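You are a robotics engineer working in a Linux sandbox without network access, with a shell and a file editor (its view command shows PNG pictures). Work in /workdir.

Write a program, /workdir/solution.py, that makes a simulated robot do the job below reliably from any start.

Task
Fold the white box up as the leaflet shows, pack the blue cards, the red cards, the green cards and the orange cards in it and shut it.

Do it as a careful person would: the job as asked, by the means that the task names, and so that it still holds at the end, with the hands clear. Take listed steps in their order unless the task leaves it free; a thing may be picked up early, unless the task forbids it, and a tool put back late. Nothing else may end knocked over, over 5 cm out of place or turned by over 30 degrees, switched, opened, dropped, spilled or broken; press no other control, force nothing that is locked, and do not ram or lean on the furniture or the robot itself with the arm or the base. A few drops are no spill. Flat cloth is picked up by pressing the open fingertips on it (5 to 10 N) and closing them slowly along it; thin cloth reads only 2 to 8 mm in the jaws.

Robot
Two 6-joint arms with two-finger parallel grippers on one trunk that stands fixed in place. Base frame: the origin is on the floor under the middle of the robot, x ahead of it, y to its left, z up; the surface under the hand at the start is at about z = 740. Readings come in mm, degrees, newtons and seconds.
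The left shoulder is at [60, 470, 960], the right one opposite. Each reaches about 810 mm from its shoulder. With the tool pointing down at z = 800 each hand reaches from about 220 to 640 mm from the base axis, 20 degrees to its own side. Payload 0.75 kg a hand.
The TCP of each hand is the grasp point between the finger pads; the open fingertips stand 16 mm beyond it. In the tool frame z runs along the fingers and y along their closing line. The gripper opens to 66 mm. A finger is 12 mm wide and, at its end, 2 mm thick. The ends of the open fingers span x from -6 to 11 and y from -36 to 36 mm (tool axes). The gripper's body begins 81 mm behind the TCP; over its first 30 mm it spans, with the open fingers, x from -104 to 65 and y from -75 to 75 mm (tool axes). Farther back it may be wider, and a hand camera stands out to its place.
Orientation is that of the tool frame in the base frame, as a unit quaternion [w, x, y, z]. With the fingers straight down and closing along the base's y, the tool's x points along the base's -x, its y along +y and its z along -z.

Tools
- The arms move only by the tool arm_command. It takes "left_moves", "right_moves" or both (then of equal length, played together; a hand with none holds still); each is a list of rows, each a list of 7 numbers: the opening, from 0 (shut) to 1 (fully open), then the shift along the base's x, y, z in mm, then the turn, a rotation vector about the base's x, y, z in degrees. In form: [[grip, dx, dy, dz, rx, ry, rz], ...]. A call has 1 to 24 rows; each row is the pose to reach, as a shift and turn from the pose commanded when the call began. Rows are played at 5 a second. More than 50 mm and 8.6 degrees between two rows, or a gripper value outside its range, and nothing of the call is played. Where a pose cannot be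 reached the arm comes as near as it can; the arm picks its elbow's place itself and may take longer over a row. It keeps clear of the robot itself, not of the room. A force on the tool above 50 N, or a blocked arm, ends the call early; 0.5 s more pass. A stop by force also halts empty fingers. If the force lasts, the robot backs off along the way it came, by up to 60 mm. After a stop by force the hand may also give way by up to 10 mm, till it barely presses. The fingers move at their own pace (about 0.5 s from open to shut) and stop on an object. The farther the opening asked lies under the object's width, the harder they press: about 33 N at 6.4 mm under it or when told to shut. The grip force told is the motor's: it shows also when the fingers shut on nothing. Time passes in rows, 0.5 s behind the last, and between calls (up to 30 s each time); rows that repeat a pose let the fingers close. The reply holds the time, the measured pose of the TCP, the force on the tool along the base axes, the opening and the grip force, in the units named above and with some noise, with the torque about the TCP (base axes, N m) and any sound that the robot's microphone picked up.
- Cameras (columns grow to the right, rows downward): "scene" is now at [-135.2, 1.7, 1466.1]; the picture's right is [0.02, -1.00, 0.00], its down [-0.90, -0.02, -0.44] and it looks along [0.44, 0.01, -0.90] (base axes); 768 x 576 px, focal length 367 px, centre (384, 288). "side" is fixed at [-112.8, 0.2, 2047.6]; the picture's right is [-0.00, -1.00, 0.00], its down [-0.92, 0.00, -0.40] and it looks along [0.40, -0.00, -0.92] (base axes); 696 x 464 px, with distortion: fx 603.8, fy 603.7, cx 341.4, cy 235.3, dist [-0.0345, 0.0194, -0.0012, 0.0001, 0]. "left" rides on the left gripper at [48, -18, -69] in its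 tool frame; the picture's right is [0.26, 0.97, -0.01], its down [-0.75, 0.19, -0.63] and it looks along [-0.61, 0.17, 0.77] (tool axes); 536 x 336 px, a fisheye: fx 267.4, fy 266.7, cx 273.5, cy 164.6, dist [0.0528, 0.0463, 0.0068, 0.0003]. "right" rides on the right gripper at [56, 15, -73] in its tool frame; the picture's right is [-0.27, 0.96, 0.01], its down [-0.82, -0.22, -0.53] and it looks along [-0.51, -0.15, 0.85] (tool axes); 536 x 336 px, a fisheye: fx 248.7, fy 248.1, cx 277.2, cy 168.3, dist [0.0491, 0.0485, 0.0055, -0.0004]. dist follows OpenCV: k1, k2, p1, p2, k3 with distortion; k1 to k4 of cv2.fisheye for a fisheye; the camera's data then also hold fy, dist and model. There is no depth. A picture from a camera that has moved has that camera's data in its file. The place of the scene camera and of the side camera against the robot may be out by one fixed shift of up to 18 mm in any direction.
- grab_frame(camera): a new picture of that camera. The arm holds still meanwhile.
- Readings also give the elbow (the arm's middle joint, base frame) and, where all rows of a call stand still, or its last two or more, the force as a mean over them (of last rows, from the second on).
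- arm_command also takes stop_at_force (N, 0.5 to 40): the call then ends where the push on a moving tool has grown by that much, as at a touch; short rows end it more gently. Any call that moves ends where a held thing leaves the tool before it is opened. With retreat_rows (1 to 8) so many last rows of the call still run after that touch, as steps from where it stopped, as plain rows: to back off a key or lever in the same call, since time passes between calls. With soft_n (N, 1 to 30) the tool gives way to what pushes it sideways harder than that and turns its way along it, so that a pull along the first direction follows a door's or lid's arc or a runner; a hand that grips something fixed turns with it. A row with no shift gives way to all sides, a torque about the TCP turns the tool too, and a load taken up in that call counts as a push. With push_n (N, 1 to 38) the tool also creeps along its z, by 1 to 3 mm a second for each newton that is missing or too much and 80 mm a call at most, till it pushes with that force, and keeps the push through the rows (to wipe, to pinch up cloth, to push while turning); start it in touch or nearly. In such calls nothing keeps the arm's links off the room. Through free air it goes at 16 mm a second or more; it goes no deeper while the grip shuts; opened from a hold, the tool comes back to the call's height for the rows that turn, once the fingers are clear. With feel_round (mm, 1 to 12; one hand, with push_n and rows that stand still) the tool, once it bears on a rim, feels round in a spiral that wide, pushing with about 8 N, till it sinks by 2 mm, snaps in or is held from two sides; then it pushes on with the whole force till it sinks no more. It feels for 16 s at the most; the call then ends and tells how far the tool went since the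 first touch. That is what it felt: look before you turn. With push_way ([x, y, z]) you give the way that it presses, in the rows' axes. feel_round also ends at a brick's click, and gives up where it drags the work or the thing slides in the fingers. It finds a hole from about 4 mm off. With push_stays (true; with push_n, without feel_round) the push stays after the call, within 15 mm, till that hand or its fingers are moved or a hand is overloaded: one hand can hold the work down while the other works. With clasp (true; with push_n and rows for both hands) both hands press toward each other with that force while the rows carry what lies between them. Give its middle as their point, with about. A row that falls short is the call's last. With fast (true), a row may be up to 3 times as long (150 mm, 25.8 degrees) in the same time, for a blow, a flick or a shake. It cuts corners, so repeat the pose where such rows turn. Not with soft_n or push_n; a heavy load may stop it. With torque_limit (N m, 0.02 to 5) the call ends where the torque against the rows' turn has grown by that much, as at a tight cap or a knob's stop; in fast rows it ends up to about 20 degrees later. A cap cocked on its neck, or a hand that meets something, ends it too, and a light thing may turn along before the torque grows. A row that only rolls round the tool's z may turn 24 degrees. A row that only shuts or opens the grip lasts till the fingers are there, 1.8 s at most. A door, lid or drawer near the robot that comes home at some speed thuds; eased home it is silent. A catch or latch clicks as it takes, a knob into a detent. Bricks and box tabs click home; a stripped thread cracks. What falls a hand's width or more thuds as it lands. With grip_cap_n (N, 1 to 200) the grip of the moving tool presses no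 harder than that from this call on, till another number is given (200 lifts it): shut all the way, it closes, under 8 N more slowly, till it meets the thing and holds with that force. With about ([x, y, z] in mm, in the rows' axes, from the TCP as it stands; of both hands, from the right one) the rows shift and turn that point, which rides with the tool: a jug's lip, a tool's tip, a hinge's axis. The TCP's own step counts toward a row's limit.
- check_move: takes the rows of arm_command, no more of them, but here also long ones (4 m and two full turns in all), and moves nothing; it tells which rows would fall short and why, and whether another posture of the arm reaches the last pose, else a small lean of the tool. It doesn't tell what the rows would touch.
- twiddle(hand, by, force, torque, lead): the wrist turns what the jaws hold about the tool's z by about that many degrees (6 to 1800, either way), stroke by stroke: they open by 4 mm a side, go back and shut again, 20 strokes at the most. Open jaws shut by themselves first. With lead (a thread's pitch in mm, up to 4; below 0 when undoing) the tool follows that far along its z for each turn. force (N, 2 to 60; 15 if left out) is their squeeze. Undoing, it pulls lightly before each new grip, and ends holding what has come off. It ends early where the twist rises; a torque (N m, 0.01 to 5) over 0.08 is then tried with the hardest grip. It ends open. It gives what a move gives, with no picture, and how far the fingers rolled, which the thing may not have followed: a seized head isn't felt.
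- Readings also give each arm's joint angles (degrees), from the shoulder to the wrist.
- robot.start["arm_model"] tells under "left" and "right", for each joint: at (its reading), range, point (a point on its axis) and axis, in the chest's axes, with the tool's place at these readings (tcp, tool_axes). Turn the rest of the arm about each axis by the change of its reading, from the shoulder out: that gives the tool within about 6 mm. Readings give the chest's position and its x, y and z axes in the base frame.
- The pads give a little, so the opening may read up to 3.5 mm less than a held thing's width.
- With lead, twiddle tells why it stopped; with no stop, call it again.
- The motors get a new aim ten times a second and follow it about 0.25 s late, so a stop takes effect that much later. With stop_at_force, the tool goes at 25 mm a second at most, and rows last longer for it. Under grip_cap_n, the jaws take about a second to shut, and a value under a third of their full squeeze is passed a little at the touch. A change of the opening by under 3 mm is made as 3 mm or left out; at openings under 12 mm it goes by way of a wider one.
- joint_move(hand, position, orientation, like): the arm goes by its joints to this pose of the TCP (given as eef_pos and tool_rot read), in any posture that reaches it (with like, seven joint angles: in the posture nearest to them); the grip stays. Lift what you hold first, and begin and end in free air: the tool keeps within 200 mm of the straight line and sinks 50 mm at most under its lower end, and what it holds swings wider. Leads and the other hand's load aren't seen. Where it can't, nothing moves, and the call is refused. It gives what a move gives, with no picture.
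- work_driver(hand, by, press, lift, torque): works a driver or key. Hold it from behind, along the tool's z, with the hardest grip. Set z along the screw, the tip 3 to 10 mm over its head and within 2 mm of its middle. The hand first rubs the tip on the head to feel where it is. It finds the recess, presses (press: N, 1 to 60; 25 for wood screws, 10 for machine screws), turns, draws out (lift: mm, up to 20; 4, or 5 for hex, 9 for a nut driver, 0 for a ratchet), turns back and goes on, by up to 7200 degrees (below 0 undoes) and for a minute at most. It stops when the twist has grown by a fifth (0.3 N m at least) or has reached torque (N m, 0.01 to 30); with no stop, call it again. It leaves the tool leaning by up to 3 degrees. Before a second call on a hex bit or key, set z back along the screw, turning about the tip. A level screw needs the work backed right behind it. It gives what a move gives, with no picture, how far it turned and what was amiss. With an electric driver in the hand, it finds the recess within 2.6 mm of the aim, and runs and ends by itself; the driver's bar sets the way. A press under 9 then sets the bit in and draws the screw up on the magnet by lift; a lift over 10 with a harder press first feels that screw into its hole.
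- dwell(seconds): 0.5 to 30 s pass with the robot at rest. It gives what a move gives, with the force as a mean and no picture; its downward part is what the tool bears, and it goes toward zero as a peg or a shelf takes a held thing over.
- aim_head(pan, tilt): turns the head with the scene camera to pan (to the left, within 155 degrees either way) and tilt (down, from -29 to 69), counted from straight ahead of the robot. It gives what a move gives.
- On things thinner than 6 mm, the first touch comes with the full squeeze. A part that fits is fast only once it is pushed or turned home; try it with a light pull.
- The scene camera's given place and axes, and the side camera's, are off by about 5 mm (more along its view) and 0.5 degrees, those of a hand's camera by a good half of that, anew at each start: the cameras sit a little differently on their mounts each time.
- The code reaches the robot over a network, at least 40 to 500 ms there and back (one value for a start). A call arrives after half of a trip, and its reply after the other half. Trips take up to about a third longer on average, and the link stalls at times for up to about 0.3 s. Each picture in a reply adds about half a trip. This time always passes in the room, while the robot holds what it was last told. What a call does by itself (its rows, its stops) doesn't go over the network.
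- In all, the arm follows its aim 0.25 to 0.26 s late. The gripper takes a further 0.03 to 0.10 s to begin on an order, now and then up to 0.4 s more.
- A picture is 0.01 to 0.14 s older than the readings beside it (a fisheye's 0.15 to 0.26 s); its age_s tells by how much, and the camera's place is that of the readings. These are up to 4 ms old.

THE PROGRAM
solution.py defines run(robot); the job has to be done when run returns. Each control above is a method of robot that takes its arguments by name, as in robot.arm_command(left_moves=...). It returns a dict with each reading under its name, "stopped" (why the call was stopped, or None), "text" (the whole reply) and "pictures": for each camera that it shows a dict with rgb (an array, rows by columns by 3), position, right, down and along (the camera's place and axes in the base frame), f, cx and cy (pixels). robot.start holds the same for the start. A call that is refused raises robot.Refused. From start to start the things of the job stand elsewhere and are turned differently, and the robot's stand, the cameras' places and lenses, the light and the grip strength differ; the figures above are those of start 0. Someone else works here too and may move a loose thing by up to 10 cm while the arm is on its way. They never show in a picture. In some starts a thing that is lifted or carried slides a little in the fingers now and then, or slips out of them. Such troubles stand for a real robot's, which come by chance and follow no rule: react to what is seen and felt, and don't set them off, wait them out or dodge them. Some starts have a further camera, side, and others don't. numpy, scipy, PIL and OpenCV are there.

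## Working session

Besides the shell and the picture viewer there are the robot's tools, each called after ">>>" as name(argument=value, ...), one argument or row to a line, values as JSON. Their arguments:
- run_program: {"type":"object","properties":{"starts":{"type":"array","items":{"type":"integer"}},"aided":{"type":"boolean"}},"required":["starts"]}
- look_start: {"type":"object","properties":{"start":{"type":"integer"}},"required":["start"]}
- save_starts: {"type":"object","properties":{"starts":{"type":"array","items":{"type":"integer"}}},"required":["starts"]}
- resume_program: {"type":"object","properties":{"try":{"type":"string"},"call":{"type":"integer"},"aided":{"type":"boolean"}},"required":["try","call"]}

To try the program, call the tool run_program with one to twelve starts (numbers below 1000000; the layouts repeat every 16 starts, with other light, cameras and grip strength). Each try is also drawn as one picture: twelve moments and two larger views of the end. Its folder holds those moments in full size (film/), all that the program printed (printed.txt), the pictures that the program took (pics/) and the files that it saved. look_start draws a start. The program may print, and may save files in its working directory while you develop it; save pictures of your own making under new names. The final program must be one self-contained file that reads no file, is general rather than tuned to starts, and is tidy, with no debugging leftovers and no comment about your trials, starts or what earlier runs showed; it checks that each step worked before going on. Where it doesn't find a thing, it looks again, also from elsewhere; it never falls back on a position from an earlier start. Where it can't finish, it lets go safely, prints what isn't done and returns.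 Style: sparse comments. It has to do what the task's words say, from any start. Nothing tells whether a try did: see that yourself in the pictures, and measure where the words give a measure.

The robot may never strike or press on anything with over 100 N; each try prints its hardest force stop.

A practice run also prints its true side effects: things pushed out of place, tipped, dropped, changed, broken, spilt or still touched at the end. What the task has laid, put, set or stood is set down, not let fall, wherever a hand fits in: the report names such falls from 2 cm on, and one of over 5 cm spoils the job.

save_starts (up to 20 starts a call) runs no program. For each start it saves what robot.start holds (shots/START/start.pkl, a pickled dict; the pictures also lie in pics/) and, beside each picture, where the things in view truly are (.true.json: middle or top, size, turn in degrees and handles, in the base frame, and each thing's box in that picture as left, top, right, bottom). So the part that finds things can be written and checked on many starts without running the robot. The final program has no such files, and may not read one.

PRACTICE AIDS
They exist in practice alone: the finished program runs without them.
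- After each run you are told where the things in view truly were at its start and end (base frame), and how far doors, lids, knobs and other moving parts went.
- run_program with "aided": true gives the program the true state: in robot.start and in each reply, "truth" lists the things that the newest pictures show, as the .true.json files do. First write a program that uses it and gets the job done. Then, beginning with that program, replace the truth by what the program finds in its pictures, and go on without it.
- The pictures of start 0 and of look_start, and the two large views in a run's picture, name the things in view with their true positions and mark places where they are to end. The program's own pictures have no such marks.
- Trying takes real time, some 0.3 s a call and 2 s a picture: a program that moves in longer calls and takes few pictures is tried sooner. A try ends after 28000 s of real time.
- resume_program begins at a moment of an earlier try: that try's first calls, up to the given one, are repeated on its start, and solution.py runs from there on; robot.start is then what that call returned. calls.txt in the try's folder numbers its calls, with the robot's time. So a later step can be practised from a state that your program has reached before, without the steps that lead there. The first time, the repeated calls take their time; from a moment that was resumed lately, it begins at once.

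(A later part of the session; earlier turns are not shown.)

View /workdir/pics/a.png

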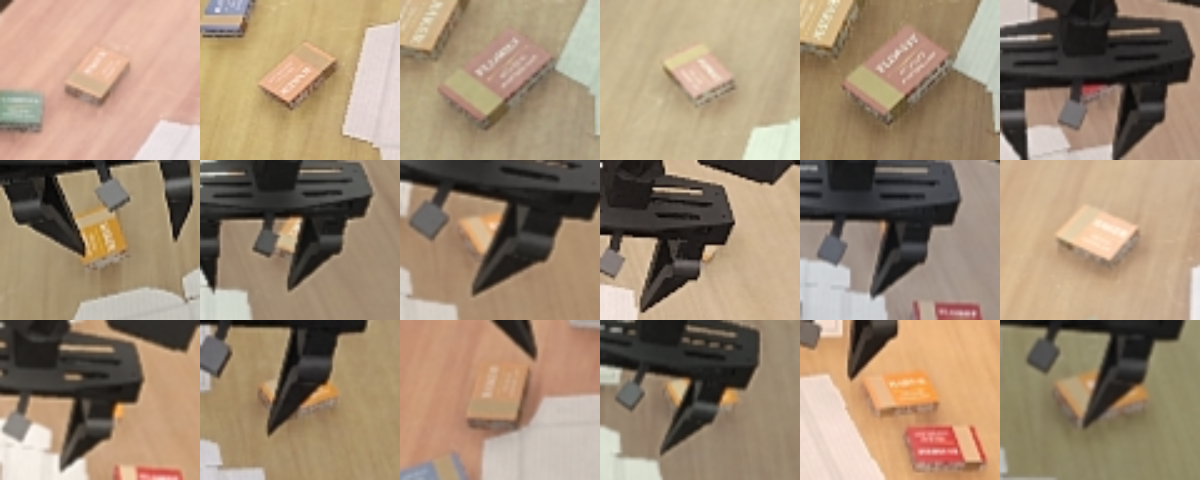

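```bash
cd /workdir && cat src/b_y_packs.py && ls src dev | head -100
```

```text
# ------------------------------------------------------------ the card packs

HUES = {'blue': 215, 'red': 5, 'green': 138, 'orange': 33}
PACK = np.array([85.0, 55.0, 18.0])
BAND = (0.39, 0.85)
ALL_OVER = np.linspace(-0.85, 0.85, 19)


class Pack:
    """A pack on a level top: its frame has x along the pack and its origin under the middle."""

    def __init__(self, pose, scale, score=0.0):
        self.pose, self.scale, self.score = pose, scale, score
        self.place, self.size = pose[:3, 3], PACK * scale

    def footprint(self, margin=0):
        corners = np.array([(1, 1, 0), (1, -1, 0), (-1, -1, 0), (-1, 1, 0)])
        return apply(self.pose, corners * (self.size / 2 + margin))

    def face(self, along=ALL_OVER, across=ALL_OVER):
        """A grid of points level with the top, which reaches from -1 to 1 both ways."""
        x, y = np.meshgrid(along, across)
        return apply(self.pose, np.dstack([x / 2, y / 2, np.ones_like(x)]) * self.size)


def overlap(a, b):
    """The area that two sets of points both cover, seen from above."""
    a, b = (cv2.convexHull(np.float32(points[:, :2])) for points in (a, b))
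    return cv2.intersectConvexConvex(a, b)[0]


def fit_pack(view, place, yaws, reach, cell, scales=np.arange(0.9, 1.11, 0.02), pull=0):
    """The pack whose edges suit a picture best, within reach of a place."""
    half = int((reach + 70) / cell)
    flat = np.dstack([*np.mgrid[-half:half + 1, -half:half + 1] * cell,
                      np.full((2 * half + 1,) * 2, PACK[2])])
    inner = int(reach / cell)
    stray = pull * cell * np.hypot(*np.mgrid[-inner:inner + 1, -inner:inner + 1])
    sight = view.pose[:3, 3] - place
    best = Pack(frame(place), 1.0)

    def shifted(image, along, across):
        return cv2.getRectSubPix(image, (2 * inner + 1,) * 2,
                                 (half + across / cell, half + along / cell))

    for yaw in yaws:
        pose = frame(place, rot(UP * yaw))
        pixels = view.pixels(apply(pose, flat))
        top = cv2.GaussianBlur(sample(view.rgb, pixels), (0, 0), 0.8)
        clear = np.float32(view.shows(pixels) & (top.max(2) > 0.45 * np.percentile(top, 90)))
        clear = cv2.erode(clear, np.ones((5, 5)))[..., None]
        top = np.log(top + 25)
        top -= 0.4 * top.mean(2, keepdims=True)
        ends, flanks = (
            np.sqrt(norm(cv2.blur(np.gradient(top, axis=k) * clear, size), axis=2))
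            for k, size in enumerate([(int(24 / cell) * 2 + 1, 1), (1, int(39 / cell) * 2 + 1)]))
        foot = sight @ pose[:3, :2] * PACK[2] / sight[2]
        for scale in scales:
            a, b = PACK[:2] * scale / 2
            score = (shifted(ends, a, 0) + shifted(ends, -a, 0)
                     + 1.5 * (shifted(flanks, 0, b) + shifted(flanks, 0, -b)) - stray)
            if cell > 1:
                score += 0.7 * np.maximum(*(sum(shifted(ends, s * a * edge, 0) for edge in BAND)
                                            for s in (1, -1)))
                score += 0.4 * shifted(ends, *(foot + [np.copysign(a, foot[0]), 0]))
                score += 0.4 * shifted(flanks, *(foot + [0, np.copysign(b, foot[1])]))
            at = np.unravel_index(score.argmax(), score.shape)
            if score[at] > best.score:
                best = Pack(pose @ frame([*(np.array(at) - inner) * cell, 0]), scale, score[at])
    return best


def tints(view, box, points):
    """Colours as complex numbers whose angle is the hue; the white board has none."""
    board = apply(box.pose, np.mgrid[-60:61:10, 90:231:10, 3:4].reshape(3, -1).T)
    white = np.percentile(sample(view.rgb, view.pixels(board)[None])[0], 75, axis=0)
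    return sample(view.rgb, view.pixels(points)) / white @ np.exp(2j * np.pi * np.arange(3) / 3)


def middle_tint(tint):
    return np.median(tint.real) + 1j * np.median(tint.imag)


def hue_error(tint, colour):
    return abs(wrap(np.angle(tint, deg=True) - HUES[colour]))


def shows_colour(view, box, pack, colour):
    """Whether the picture has that colour on top of a pack that is given in the box frame."""
    tint = middle_tint(tints(view, box, apply(box.pose, pack.face())))
    DBG('colour', int(np.angle(tint, deg=True)), int(100 * abs(tint)))
    return abs(tint) > 0.035 and hue_error(tint, colour) < 55


def stands_out(view, box, pack):
    """A pack's tint, and how much more vivid it is than the table on three sides or more."""
    face = tints(view, box, pack.face())
    strips = [pack.face(**{way: s * np.linspace(1.25, 1.5, 3)})
              for way in ('along', 'across') for s in (1, -1)]
    around = np.array([middle_tint(tints(view, box, strip)) for strip in strips])
    unlike = abs(face - middle_tint(around))
    tint = middle_tint(face[unlike >= np.median(unlike)])
    return tint, np.sort(((tint - around) * np.exp(-1j * np.angle(tint))).real)[1]


def vivid_places(view, box, taken):
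    """Where a patch of a pack's size has more of a pack's colour than the table, and how much."""
    grid = table_grid(box.pose[2, 3] + PACK[2], 4)
    x, y = grid[..., 0], abs(grid[..., 1])
    tint = tints(view, box, grid)
    wood = middle_tint(tint[(abs(x - 460) < 130) & (y < 450) & (abs(tint) > 0.06)])
    free = (abs(x - 510) < 320) & (y < 620)
    for place in taken:
        free &= norm((grid - place)[..., :2], axis=2) > 55
    score = 0
    for way in np.exp(-1j * np.radians([*HUES.values()])):
        vivid = cv2.blur((tint * way).real.clip(max(0, (wood * way).real)), (3, 3))
        patches = cv2.morphologyEx(vivid, cv2.MORPH_TOPHAT, np.ones((17, 17)))
        score = np.maximum(score, cv2.GaussianBlur(patches * free, (0, 0), 4))
    peaks = (score == cv2.dilate(score, np.ones((21, 21)))) & (score > 0.02)
    return sorted(zip(score[peaks], grid[peaks] - UP * PACK[2]), key=lambda peak: -peak[0])[:8]


def spot_packs(view, box, colours, taken):
    """The packs of these colours that the picture shows away from the places taken."""
    packs, merits = [], []
    for vivid, place in vivid_places(view, box, taken):
        packs.append(fit_pack(view, place, range(0, 180, 5), 34, 2, (0.93, 1, 1.07)))
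        tint, contrast = stands_out(view, box, packs[-1])
        merits.append([packs[-1].score ** 2 * np.clip(min(vivid, contrast), 0, 0.08)
                       * max(0, 1 - (hue_error(tint, colour) / 42) ** 2) for colour in colours])
    merits = np.reshape(merits, (len(packs), len(colours)))
    return {colours[j]: packs[k] for k, j in zip(*linear_sum_assignment(-merits))
            if merits[k, j] > 0.08}
dev:
all.py
avg.npy
cam.py
e1.py
e10.py
e11.py
e12.py
e13.py
e14.py
e15.py
e16.py
e17.py
e18.py
e19.py
e2.py
e20.py
e21.py
e22.py
e23.py
e24.py
e25.py
e26.py
e27.py
e28.py
e3.py
e4.py
e5.py
e6.py
e7.py
e8.py
e9.py
err.py
err2.py
exp_base.py
fing.py
fits.pkl
fitsag.py
flat.py
hook.py
kin.py
lib.py
prim.py
t1.py
t2.py
t20.py
t21.py
t22.py
t23.py
t24.py
t25.py
t26.py
t27.py
t28.py
t29.py
t3.py
t30.py
t31.py
t32.py
t33.py
t34.py
t35.py
t36.py
t37.py
t38.py
t39.py
t4.py
t40.py
t41.py
t42.py
t43.py
t44.py
t45.py
t5.py
t6.py
t7.py
t8.py
t9.py

src:
a_core.py
b_vision.py
b_y_packs.py
c_rig.py
d_job.py
e_steps.py
```

```bash
cd /workdir && cat src/e_steps.py
```

```text
# ----------------------------------------------------------------- the job

class Job(Bench):
    # panel: (width, angle to fold to, least angle at rest, place along the crease,
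    #         stance of the folding hand, point and stance of the holding hand)
    FLAPS = {
        'far side': (49.2, 140, 55, -55, (6, -24, 90), (-45, -35), (-15, 30, 30)),
        'near side': (49.2, 140, 55, 50, (-6, -20, 90), (66, 66), (0, 35, 30)),
        'far wing': (41.9, 178, 84, 18, (6, 28, -90), (-45, 205), (-15, -30, -30)),
        'near wing': (41.9, 178, 84, 8, (-6, 20, -90), (78, 198), (0, -34, 0)),
        'flap': (41.0, 126, 42, 0, (0, 12, 0), (0, 143), (-5, -31, 0)),
    }
    # ear: (stance of the folding hand, point and stance of the holding hand)
    EARS = {
        'near front ear': ((2, -15, 90), (-58, 50), (0, 22, 90)),
        'near back ear': ((2, 35, -90), (-56, -28), (0, -12, -90)),
        'far front ear': ((0, -25, 90), (60, 50), (0, 30, 90)),
        'far back ear': ((-12, 38, -90), (60, -25), (0, -18, -90)),
    }

    def steps(self):
        """Each step: what it is, how it is done, how it is checked, and what these two take."""
        def folds(action, names):
            return [(f'folding the {name}', action, self.is_folded, name) for name in names]

        return [('finding the box', self.calibrate, None),
                ('laying the box ready', self.lay_ready, None, -75, 30),
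                *folds(self.fold_flap, ('far side', 'near side')),
                *folds(self.fold_ear, self.EARS),
                ('raising the front wall', self.raise_front, self.is_raised),
                ('locking the inner wall', self.lock_front, self.is_locked),
                *folds(self.fold_flap, ('far wing', 'near wing', 'flap')),
                *((f'packing the {colour} cards', self.pack, self.is_packed, colour)
                  for colour in HUES),
                ('squaring the wings', self.square_wings, None),
                ('lifting the back wall', self.raise_back, self.is_back_raised),
                ('shutting the lid', self.shut, self.is_shut)]

    def insist(self, what, action, check, *args, tries=5):
        def attempt(call, *args):
            try:
                return call(*args) in (None, True)
            except (Trouble, self.rig.robot.Refused, ValueError, cv2.error) as trouble:
                print(f'{what}: {trouble}')
                DBG('TROUBLE', what, trouble, TRUTH())
                if call != self.let_go:
                    attempt(self.let_go)
                return False

        for _ in range(tries):
            smooth = attempt(action, *args)
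            if attempt(check, *args) if check else smooth:
                CKPT(self, what)
                return
            DBG('AGAIN', what)
        raise Unfinished(what)

    def lay_ready(self, y=-75, spare=0, reach=(415, 426)):
        edge = np.polyval(self.table_edge, (y + 25) * self.lid_arm.side)
        self.slide_box(np.clip(edge + 108, *reach), y, spare)

    def is_folded(self, name):
        shapes = [{name: angle} for angle in range(0, 125, 4)]
        if name in self.FLAPS:
            self.look(shapes)
            return self.box.angles[name] > self.FLAPS[name][2]
        self.look(shapes, [{PANELS[name][0]: angle} for angle in range(58, 83, 4)])
        return self.box.angles[name] > 70

    # --------------------------------------------- sides, wings and lid flap

    def on_panel(self, name, point, gap, force=(0, 0, 0), level=False):
        """The outer fingertip of the folding hand on a point.

        At the table's near edge the hand is held almost level: the inner fingertip
        then rests on the board and keeps the outer one from dropping over that edge.
        """
        stance = self.FLAPS[name][4]
        finger = np.sign(attitude(*stance)[:, 1] @ crease(name)[1])
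        if level and name in self.tilts:
            stance = (-self.tilts[name], *stance[1:])
        return self.aim(point, stance, gap, finger, force)

    def pry(self, name, arm, holder):
        """Lifts a panel off the table by its cut edge."""
        def edge(height):
            return self.spot(name, np.degrees(np.arcsin(min(1, height / width))), width, place)

        def low(off, force=(0, 0, 0)):
            return self.on_panel(name, start + off * out, 58 + off, force, level=True)

        width, _, _, place, stance, *_ = self.FLAPS[name]
        (start, out, _), height = edge(0), width * sin(28)
        finger = np.sign(attitude(*stance)[:, 1] @ out)
        touch, squeeze = apply(self.box.pose, start), 26 if name == 'flap' else 22
        if 'near' in name:
            margin = touch[0] - np.polyval(self.table_edge, touch[1])
            self.tilts.setdefault(name, 2.7 if -14 < margin < 22 else 6)
        self.move({arm: self.way(arm, low(7).moved(10 * UP))})
        self.move({arm: [low(7, -4 * UP), *(low(0, -6 * UP - n * out) for n in (4, squeeze))],
                   holder: [holder.aim] * 5 + [self.push(holder, (squeeze - 8) * out - 30 * UP)]},
                  step=3)
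        SHOW(self, 'in', arm, finger)
        first, risen, lift = self.tip(arm, finger), 0, 2
        for k in range(14):
            point, along, across = edge(max(0, risen) + 6.5)
            self.move({arm: [self.on_panel(name, point, 58, lift * across - squeeze * along)]}, 3)
            tip = self.tip(arm, finger)
            before, risen = risen, tip[2] - max(-1, first[2])
            slipped = (first - tip) @ out > 18
            if risen > height or slipped:
                break
            gain = risen - before if k else 0
            lift = np.clip(lift + min(1.8, 6 - 1.5 * gain), 2, 13)
        if 'near' in name and (slipped or risen < 5):
            tilt = self.tilts[name]
            self.tilts[name] = min(6, tilt + 1) if slipped else min(2.5, tilt - 0.7)
        SHOW(self, 'pried %d %.0f %s' % (k, lift, self.tilts.get(name, '')), arm, finger)
        (point, along, _), lower = edge(height), edge(height / 2)[0]
        self.move({arm: [self.on_panel(name, point, 58, -3 * along),
                         *(self.on_panel(name, lower + off * out, 64) for off in (2, 12))],
                   holder: [self.push(holder, -28 * UP)]}, step=8)
        self.locate()
        DBG('located', ERR(self))
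        self.move({arm: [self.on_panel(name, lower + 12 * out, 64), low(7, -3 * UP)]}, step=8)

    def fold_flap(self, name):
        def arc(angle, force):
            point, along, across = self.spot(name, angle, width - 13 * (angle >= 80), place)
            push = across * min(1, angle / 100 + 0.2) - along * (angle < 50)
            return self.on_panel(name, point - 10 * UP * (angle < 80),
                                 np.interp(angle, (50, 135), (64, 24)), force * push)

        width, most, _, place, _, *held = self.FLAPS[name]
        arm, holder = [self.front_arm, self.lid_arm][::1 if 'side' in name else -1]
        if name in ('near wing', 'flap'):
            self.slide_box(402, -170)
        else:
            self.lay_ready(-75 if 'side' in name else -125)
        start, out, _ = self.spot(name, 0, width, place)
        self.hold(holder, *held)
        if self.box.angles[name] < 9:
            self.pry(name, arm, holder)
        else:
            self.move({arm: self.way(arm, self.on_panel(name, start + 7 * out + 5 * UP, 64))})
        self.move({arm: [self.on_panel(name, start, 62, -3 * UP - 7 * out, level=True),
                         *(arc(a, 5) for a in np.linspace(18, most, 9))]}, step=6)
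        SHOW(self, 'folded', arm)
        self.move({arm: [arc(a, 0) for a in np.linspace(most, most / 2 - 12, 6)]}, step=10)
        self.box.angles[name] = most / 2
        self.withdraw(arm, holder)

    # ------------------------------------------------------------------ ears

    def fold_ear(self, name):
        """Sweeps an ear round and pinches it flat on its side, so that it springs back square."""
        def at(angle, depth, gap, side, force=0):
            point, _, across = self.spot(name, angle, 33, 4 * s, depth, **{PANELS[name][0]: side})
            return self.aim((*point[:2], 31), stance, gap, finger, force * across * [1, 1, 0])

        stance, *held = self.EARS[name]
        arm, holder = [self.front_arm, self.lid_arm][::1 if 'front' in name else -1]
        s = ENDS[name.split()[0]]
        finger = -s * np.sign(attitude(*stance)[0, 1])
        self.lay_ready()
        self.hold(holder, *held, gap=60, force=30)
        self.move({arm: self.way(arm, at(0, -28, 5, 66))})
        self.move({arm: [at(0, -12, 5, 83, 1), at(15, -12, 5, 83, 3), at(40, -12, 20, 83, 2)]}, 8)
        self.move({arm: [at(60, -10, 40, 80, 1.5), at(90, -9, 60, 72, 1.5)]}, step=8)
        self.move({arm: [at(115, -8, 58, 72, 1), at(140, -5, 40, 80)]}, step=8)
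        self.move({arm: [at(160, -2, 26, 80), at(172, -1.5, 4, 81)]}, step=5, rest=3)
        SHOW(self, 'pinch', arm, finger)
        self.move({arm: [at(160, -2, 26, 80), at(140, -5, 45, 80), at(115, -8, 58, 72),
                         at(90, -9, 60, 68), at(70, -10, 60, 66)]}, step=8)
        self.box.angles[name] = 90
        self.withdraw(arm, holder)

    # ------------------------------------------------------------ front wall

    FRONTS = [{'front': front, 'top': top, 'inner': inner}
              for front in (0, 8, 16, 24, 30, 36, 42, 48, 56, 66, 78, 90)
              for top, inner in ((0, 0), (16, 2), (32, 4), (45, 4), (58, 4), (70, 4), (82, 4),
                                 (10, 82), (55, 56), (82, 56), (84, 96))]

    def on_side(self, u, gap, height=3, finger=0, force=0):
        return self.aim((u, 25, height), (0, 22, 90), gap, finger, -force * UP)

    def take_side(self):
        """Pinches the near side upright and pins the box to the table by it."""
        arm, side = self.lid_arm, self.on_side
        self.move({arm: self.way(arm, side(-116, 52, 78), 100)}, step=30)
        self.confirm()
        self.move({arm: [side(-116, 52, 6)]})
        self.move({arm: [side(-98, 44, 3, -1, 6), side(-104, 8, 3, -1, 6), side(-106, 0, force=6),
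                         side(-106, 0, force=28)]}, step=4, rest=1)
        SHOW(self, 'side', arm)
        expect(arm.gap > 0.7, 'the near side is not between the fingers')
        slack, self.box.angles['near side'] = self.box.angles['near side'], 90
        self.locate()
        DBG('located', ERR(self))
        self.box.angles['near side'] = slack

    def free_side(self):
        arm, side = self.lid_arm, self.on_side
        self.move({arm: [side(-106, 0, 4)]}, rest=1)
        self.move({arm: [side(-106, 14, 7)]}, rest=1)
        self.move({arm: [side(-106, 14, 17), side(-114, 48, 23)]}, step=6, rest=1)
        self.withdraw(arm)

    def raise_front(self):
        """Stands the front wall up and creases the inner wall so that it stays bent over."""
        def push(front, top=0, force=3):
            reach = np.interp(front, (45, 80), (52, 44))
            point, along, across = self.spot('top', top, reach, front=front)
            return self.aim(point + [0, 3.5, -9], (0, np.interp(front, (50, 90), (-22, -5)), 0), 64,
                            -1, force * across - 4 * along * (front < 45))

        arm, holder = self.front_arm, self.lid_arm
        self.lay_ready(-125)
        self.take_side()
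        self.move({arm: self.way(arm, self.aim((0, -194, 12), (0, -22, 0), 64, -1))})
        self.move({holder: [self.on_side(-106, 0), self.on_side(-106, 0, 25)],
                   arm: [self.aim((0, -192, 0), (0, -22, 0), 64, -1)]}, step=6)
        self.work_against(holder, arm, [push(6, force=0), push(8, force=0)], 4)
        SHOW(self, 'under', arm, -1)
        self.move({holder: [self.on_side(-106, 0), self.on_side(-106, 0, force=28)]}, step=6)
        self.work_against(holder, arm, [push(a) for a in (15, 22, 30, 38)], 5)
        SHOW(self, 'lifted', arm, -1)
        self.work_against(holder, arm, [push(a, force=2) for a in range(50, 91, 10)], 8)
        for force in (5, 9, 13):
            self.work_against(holder, arm, [push(90, 32, force)], 4, 1)
            SHOW(self, 'broken', arm, -1)
            if self.tip(arm, -1)[1] > -55:
                break
        self.crease_top(arm, holder)
        self.move({arm: self.rise(arm, 115)}, step=15)
        self.free_side()

    def crease_top(self, arm, holder):
        """Takes the inner wall, lays the front wall back by it and presses the two together."""
        def handle(front, lean, gap=0):
            point = self.spot('front', front, 49.3, 40, 0)[0]
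            return self.aim(point + [0, 30 * sin(lean), 30 * cos(lean)], (0, lean, 0), gap)

        def press(top, lean, gap, force=0):
            point, _, across = self.spot('top', top, 32, 40, front=0)
            return self.aim(point, (0, lean, 0), gap, -1, force * across)

        self.work_against(holder, arm, [handle(72, 15, 40)], 8)
        self.move({arm: [handle(72, 15)]}, rest=3)
        SHOW(self, 'grip', arm)
        if arm.gap > 0.7:
            self.move({arm: [handle(a, 38 - 0.3 * a) for a in (60, 45, 30, 15, 0)]}, step=7)
            SHOW(self, 'laid', arm)
            self.move({arm: [press(130, 36, 14), press(145, 20, 26, 3), press(160, 5, 28, 6),
                             press(175, 0, 28, 8)]}, step=5, rest=1)
            SHOW(self, 'over', arm, -1)
            self.move({arm: [press(top, 0, 38) for top in (170, 145, 120, 90)]}, step=8)
            self.box.angles.update(front=20, top=82, inner=4)

    def is_raised(self):
        self.look(self.FRONTS)
        return self.box.angles['front'] > 10 and self.box.angles['top'] > 60

    def lock_front(self):
        """Rolls the inner wall over the ears while both sides are kept upright."""
        arm, holder = self.front_arm, self.lid_arm
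        self.lay_ready(-125)
        self.take_side()
        self.square_corner(arm, holder)
        if self.roll_in(arm, holder) and self.flatten(arm, holder):
            self.press_home(arm)
        self.move({arm: [self.push(arm, -8 * UP)]}, grip_cap_n=200)
        self.free_side()
        self.move({arm: [arm.aim.moved(3 * UP), arm.aim.moved(3 * UP, gap=OPEN)]}, rest=3)
        self.move({arm: self.rise(arm, 100)}, step=10)

    def square_corner(self, arm, holder):
        """One finger stands the far side up, the other the front wall, whose top traps the ears."""
        def corner(u, angle, inward=0, forward=0):
            _, v, z = self.spot('front', angle, 49.3, depth=0)[0]
            return self.aim((u, v - 7.5, z - 19), (0, 0, -40), 64, -1, (-inward, forward, 0))

        self.move({arm: self.way(arm, self.aim((100, -146, 8), (0, 0, -40), 64, -1), 100)})
        self.work_against(holder, arm, [corner(100, 28), corner(99, 40, 0, 2.5),
                                        corner(98, 52, 0, 3.5), corner(73, 52, 6, 3.5)], 5, 1)
        SHOW(self, 'side', arm, 1)
        self.work_against(holder, arm, [corner(73, 70, 4.5, 8), corner(73, 90, 3, 10)], 5, 1)
        SHOW(self, 'corner', arm, -1)
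        self.work_against(holder, arm, [
            corner(73, 90, 0, 8), self.aim((73, -87, 32), (-24, -25, -50), 66, -1, (0, 8, 0)),
            self.aim((71, -83.5, 32), (0, -38, 0), 66, -1, (0, 8, 0))], 6)
        SHOW(self, 'swung', arm, -1)

    def roll_in(self, arm, holder):
        """One finger backs the front wall while the other turns the inner wall down onto it."""
        def roll(v, z, forward, down):
            span = v + 83.5, max(0, z - 31)
            return self.aim((70, v, z), (0, -heading(span), 0), norm(span), 1, (0, forward, -down))

        self.work_against(holder, arm, [roll(-48, 68, 8, 0), roll(-49.5, 54, 7.5, 2)], 5, 1)
        SHOW(self, 'backed', arm, 1)
        self.work_against(holder, arm, [roll(-49, 44, 7, 7), roll(-51, 36, 5, 9),
                                        roll(-55, 29, 3, 7)], 4, 1)
        SHOW(self, 'rolled', arm, 1)
        return self.tip(arm, 1)[2] < 42 and arm.gap < 42

    def flatten(self, arm, holder):
        """Squeezes the inner wall upright by its edge; rocking eases its tabs over the floor."""
        def foot(lean, gap, force, height=3):
            aim = self.aim((26, width - 82, height), (0, lean, 0), max(gap, width + 0.3 * lean), 1)
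            return aim.moved(gap=gap, force=-force * UP)

        for _ in range(9):
            width = min(arm.gap, 28)
            for force in (9, 14, 20):
                self.work_against(holder, arm, [foot(12, width + 12, force)], 5)
                SHOW(self, 'low', arm, 1)
                if self.tip(arm, 1)[2] < 5:
                    break
            width = np.clip(width - 3, 9, 23)
            self.move({arm: [foot(12, width + 4, 8)] * 2 + [foot(12, 0, 8)]}, step=5, rest=2)
            SHOW(self, 'sq', arm, 1)
            width = max(9, arm.gap - 6)
            self.move({arm: [foot(a, 0, 3, 6.5 - a / 4) for a in range(10, -1, -1)]}, rest=1)
            SHOW(self, 'rock', arm, 1)
            if arm.gap < 10:
                return arm.gap > 5
        return False

    def press_home(self, arm):
        """Pinches the double wall and strokes it down till the tabs click into their slots."""
        def wall(height, gap, force=0):
            return self.aim((26, -78.2, height), (0, 0, 0), gap, force=-force * UP)

        self.move({arm: [wall(5, 0)]}, rest=5, grip_cap_n=6)
        SHOW(self, 'eased', arm)
        for squeeze in (10, 18, 200):
            self.move({arm: [arm.aim.moved(2 * UP, gap=14)]}, rest=2)
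            self.move({arm: [wall(24, 14)]}, step=6)
            self.move({arm: [wall(24, 0)]}, rest=4, grip_cap_n=squeeze)
            for force in (14, 22, 29, 35, 40):
                self.move({arm: [wall(21, 0, force)]}, rest=2)
                SHOW(self, 'push %d %d' % (squeeze, force), arm)
                if self.rig.clicks >= 2 or self.tip(arm)[2] < 15:
                    break
            self.move({arm: [wall(self.tip(arm)[2], 0)]})
            if self.rig.clicks >= 2:
                break
        self.box.angles.update({'front': 90, 'top': 84, 'inner': 96,
                                'near side': 90, 'far side': 90})

    def is_locked(self):
        self.look(self.FRONTS, *([{f'{end} side': a} for a in range(62, 95, 4)] for end in ENDS))
        if self.box.angles['front'] < 80:
            self.rig.clicks = 0
        return self.rig.clicks > 0

    # --------------------------------------------------------------- packing

    def pack(self, colour):
        """The packs go in two stacks of two."""
        self.lay_ready(-25, reach=(400, 418))
        self.find_packs()
        below = [pack.place + UP * pack.size[2] for pack in self.packed.values()]
        u = (-40, 40, 40, -40)[len(below)]
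        level = max([BOARD] + [top[2] for top in below if top[0] * u > 0])
        goal = frame(apply(self.box.pose, (u, 6, level)), rot(UP * heading(self.box.pose[:, 1])))
        self.carry_pack(colour, goal, 64)
        self.packed[colour] = Pack(inv(self.box.pose) @ goal, self.packs.pop(colour).scale)

    def is_packed(self, colour):
        self.park()
        view = self.locate()
        KEEP('packed', view=view, box=self.box, colour=colour, packed=self.packed)
        pack = self.packed.pop(colour, None)
        if pack and shows_colour(view, self.box, pack, colour):
            self.packed[colour] = pack
            DBG('lies', PERR(self, colour, Pack(self.box.pose @ pack.pose, pack.scale)))
        return colour in self.packed

    # ------------------------------------------------------------------- lid

    WINGS = 'near wing', 'far wing'
    LIDS = [{'back': back, 'lid': lid, 'flap': 90 if lid > 70 else 60} for back, lid in (
        *product(range(0, 49, 8), (0, 20, 35)), *product(range(44, 77, 8), range(44, 61, 4)),
        (82, 62), (86, 76), (87, 80), (87, 84), (88, 88), (88, 93))]

    def square_wings(self):
        """A wing that has been pushed open since it was folded would land on the side."""
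        for name in self.WINGS:
            if not self.is_folded(name):
                self.fold_flap(name)
                expect(self.is_folded(name), f'the {name} stands open')

    def raise_back(self):
        """Breaks the back wall's crease by lifting the lid by its flap."""
        def by_flap(angle, force=0, gap=0):
            point, _, across = self.spot('back', angle, 202, depth=0)
            lean = 20 - 0.7 * angle
            return self.aim(point + [0, 20 * sin(lean), 20 * cos(lean)], (0, lean, 0), gap,
                            force=force * across)

        arm, holder = self.lid_arm, self.front_arm
        self.lay_ready(-25, reach=(400, 418))
        stack = max(pack.place[2] + pack.size[2] for pack in self.packed.values())
        self.hold(holder, (-40, -15), (-10, -30, 0), 0, 22, stack)
        self.move({arm: self.way(arm, by_flap(0, gap=44), 110)})
        self.move({arm: [by_flap(0)]}, rest=2)
        expect(arm.gap > 0.7, 'the flap is not between the fingers')
        self.move({arm: [by_flap(a, 1) for a in range(10, 61, 10)]}, step=12)
        SHOW(self, 'raised', arm)
        self.move({arm: [by_flap(a) for a in (50, 40, 30, 22)]}, step=14)
        self.move({arm: [arm.aim.moved(gap=60)]}, rest=2)
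        self.box.angles['back'] = 18
        self.withdraw(arm, holder, height=135)

    def is_back_raised(self):
        self.look(self.LIDS)
        return self.spot('lid', self.box.angles['lid'], 153)[0][2] > 35

    def behind(self, back, lid, force=(0, 0, 0), off=0):
        """One fingertip on the lid's outside; once that leans in, the other backs the box."""
        if back + lid < 89:
            edge = self.spot('lid', lid, 153, back=back)[0]
            return self.aim(edge + [0, off - 4, -22], (0, 40, 0), np.clip(edge[2] - 80, 0, 64), -1)
        point = self.spot('lid', lid, 55, depth=-3 - off, back=back)[0]
        lean = np.degrees(np.arccos(max(cos(40), (83.5 - point[1]) / 64)))
        return self.aim(point, (0, lean, 0), 64, -1, force)

    def before(self, v, z, lean, force=(0, 0, 0)):
        """Both fingertips side by side, coming from the front with their leading corners."""
        return self.aim((0, v - 5 * cos(lean), z - 10 * sin(lean)), (0, -lean, 90), 60, force=force)

    def shut(self):
        """Pushes the lid over and tucks its flap in; the hands take turns at backing the box."""
        arm, helper = self.lid_arm, self.front_arm
        back, lid = self.box.angles['back'], self.box.angles['lid']
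        self.move({arm: [self.behind(back, lid, off=45).moved(70 * UP)],
                   helper: [self.before(-125, 130, 45), self.before(-115, 75, 45)]}, step=30)
        self.confirm()
        if back + lid < 166:
            self.push_over(arm, helper, back, min(lid, 58))
            self.tuck(arm, helper)
        self.move({helper: [self.before(-50, 105, 35)]})
        self.move({helper: [self.before(-50, 72, 35, -2 * UP)]}, step=6)
        self.move({arm: [self.behind(90, 64, off=40)]}, step=10)
        for force in (3, 6, 10):
            self.move({helper: [self.before(-50, 58, 35, -force * UP)]}, step=3, rest=1)
            SHOW(self, 'shut', helper)
            if not 55 < self.tip(helper)[2] < 62:
                break
        self.move({helper: [self.before(-50, z, 35) for z in (60, 75, 100)]}, step=6)
        self.box.angles.update(self.LIDS[-1])

    def push_over(self, arm, helper, back, lid):
        behind = self.behind
        self.move({arm: [behind(back, lid, off=45)], helper: [self.before(-95, 42, 45)]})
        self.move({helper: [self.before(-84, 42, 45)]}, step=4)
        self.move({arm: [behind(a, lid) for a in (*np.arange(back, 85, 10), 88, 90)]}, step=12)
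        self.move({arm: [behind(90, a, (0, -2.5 * cos(a), -2.5 * sin(a)))
                         for a in np.linspace(lid, 64, 7)]}, step=5)
        SHOW(self, 'ajar', arm, -1)
        expect(difference(arm.pose, arm.aim.pose)[2] < 9, 'the lid does not come down')
        self.move({helper: [self.before(-125, 50, 45), self.before(-130, 100, 25)]})
        self.box.angles.update(back=90, lid=59, flap=60)

    def tuck(self, arm, helper):
        """Bends the flap down and takes it in behind the front wall; the lid comes along."""
        def glance(lids, flaps):
            self.move({helper: [self.before(-115, 125, 20)]}, rest=2)
            self.measure([self.rig.view('scene'), self.rig.view(helper.hand)],
                         [{'back': 90 - a, 'lid': lid + a} for a in (0, 5) for lid in lids],
                         [{'flap': flap} for flap in flaps])
            return map(self.box.angles.get, ('back', 'lid', 'flap'))

        def on_flap(lid, flap, force):
            _, v, z = self.spot('flap', flap, 36, 0, -3, lid=lid)[0]
            return self.before(v, max(58, z), 20, (0, force, 0))

        back, lid, flap = glance(range(48, 69), range(30, 71, 5))
        ajar = back + lid - 86
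        self.move({helper: [on_flap(lid, flap - 25, 0)]})
        self.move({helper: [on_flap(lid, flap + (104 - flap) * k / 5, 0.7 * k) for k in range(6)],
                   arm: [self.behind(90, ajar, (0, -1 - 0.6 * k, -2)) for k in range(6)]}, rest=1)
        SHOW(self, 'tuck', helper)
        self.move({helper: [on_flap(a, 108, 3.5) for a in np.linspace(lid, 166 - back, 6)],
                   arm: [*(self.behind(90, a, (0, -4, -3)) for a in np.linspace(ajar, 79, 6)),
                         self.behind(90, 82, (0, -4, -4))]}, rest=2)
        SHOW(self, 'in', helper)
        self.move({helper: [self.before(-80, 60, 20), self.before(-95, 70, 20)],
                   arm: [self.behind(90, 82, -4 * UP)]}, step=8)
        self.box.angles.update(back=90, lid=80, flap=95)
        back, lid, flap = glance(range(72, 88), (40, 50, 55, 60, 95))
        expect(back + lid > 166.5 and flap > 72, 'the flap did not go in')

    def is_shut(self):
        self.look(self.LIDS, *([{name: a} for a in (90, 20, 0, -20)] for name in self.WINGS))
        back, lid, *wings = map(self.box.angles.get, ('back', 'lid', *self.WINGS))
        return back + lid > 175.5 and min(wings) > 60


def run(robot):
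    job = Job(robot)
    steps = job.steps()
    try:
        while steps:
            job.insist(*steps[0])
            steps.pop(0)
    except Unfinished:
        print('Not done:', ', '.join(step[0] for step in steps))
    try:
        job.park()
    except Trouble as trouble:
        print(f'parking the hands: {trouble}')
```

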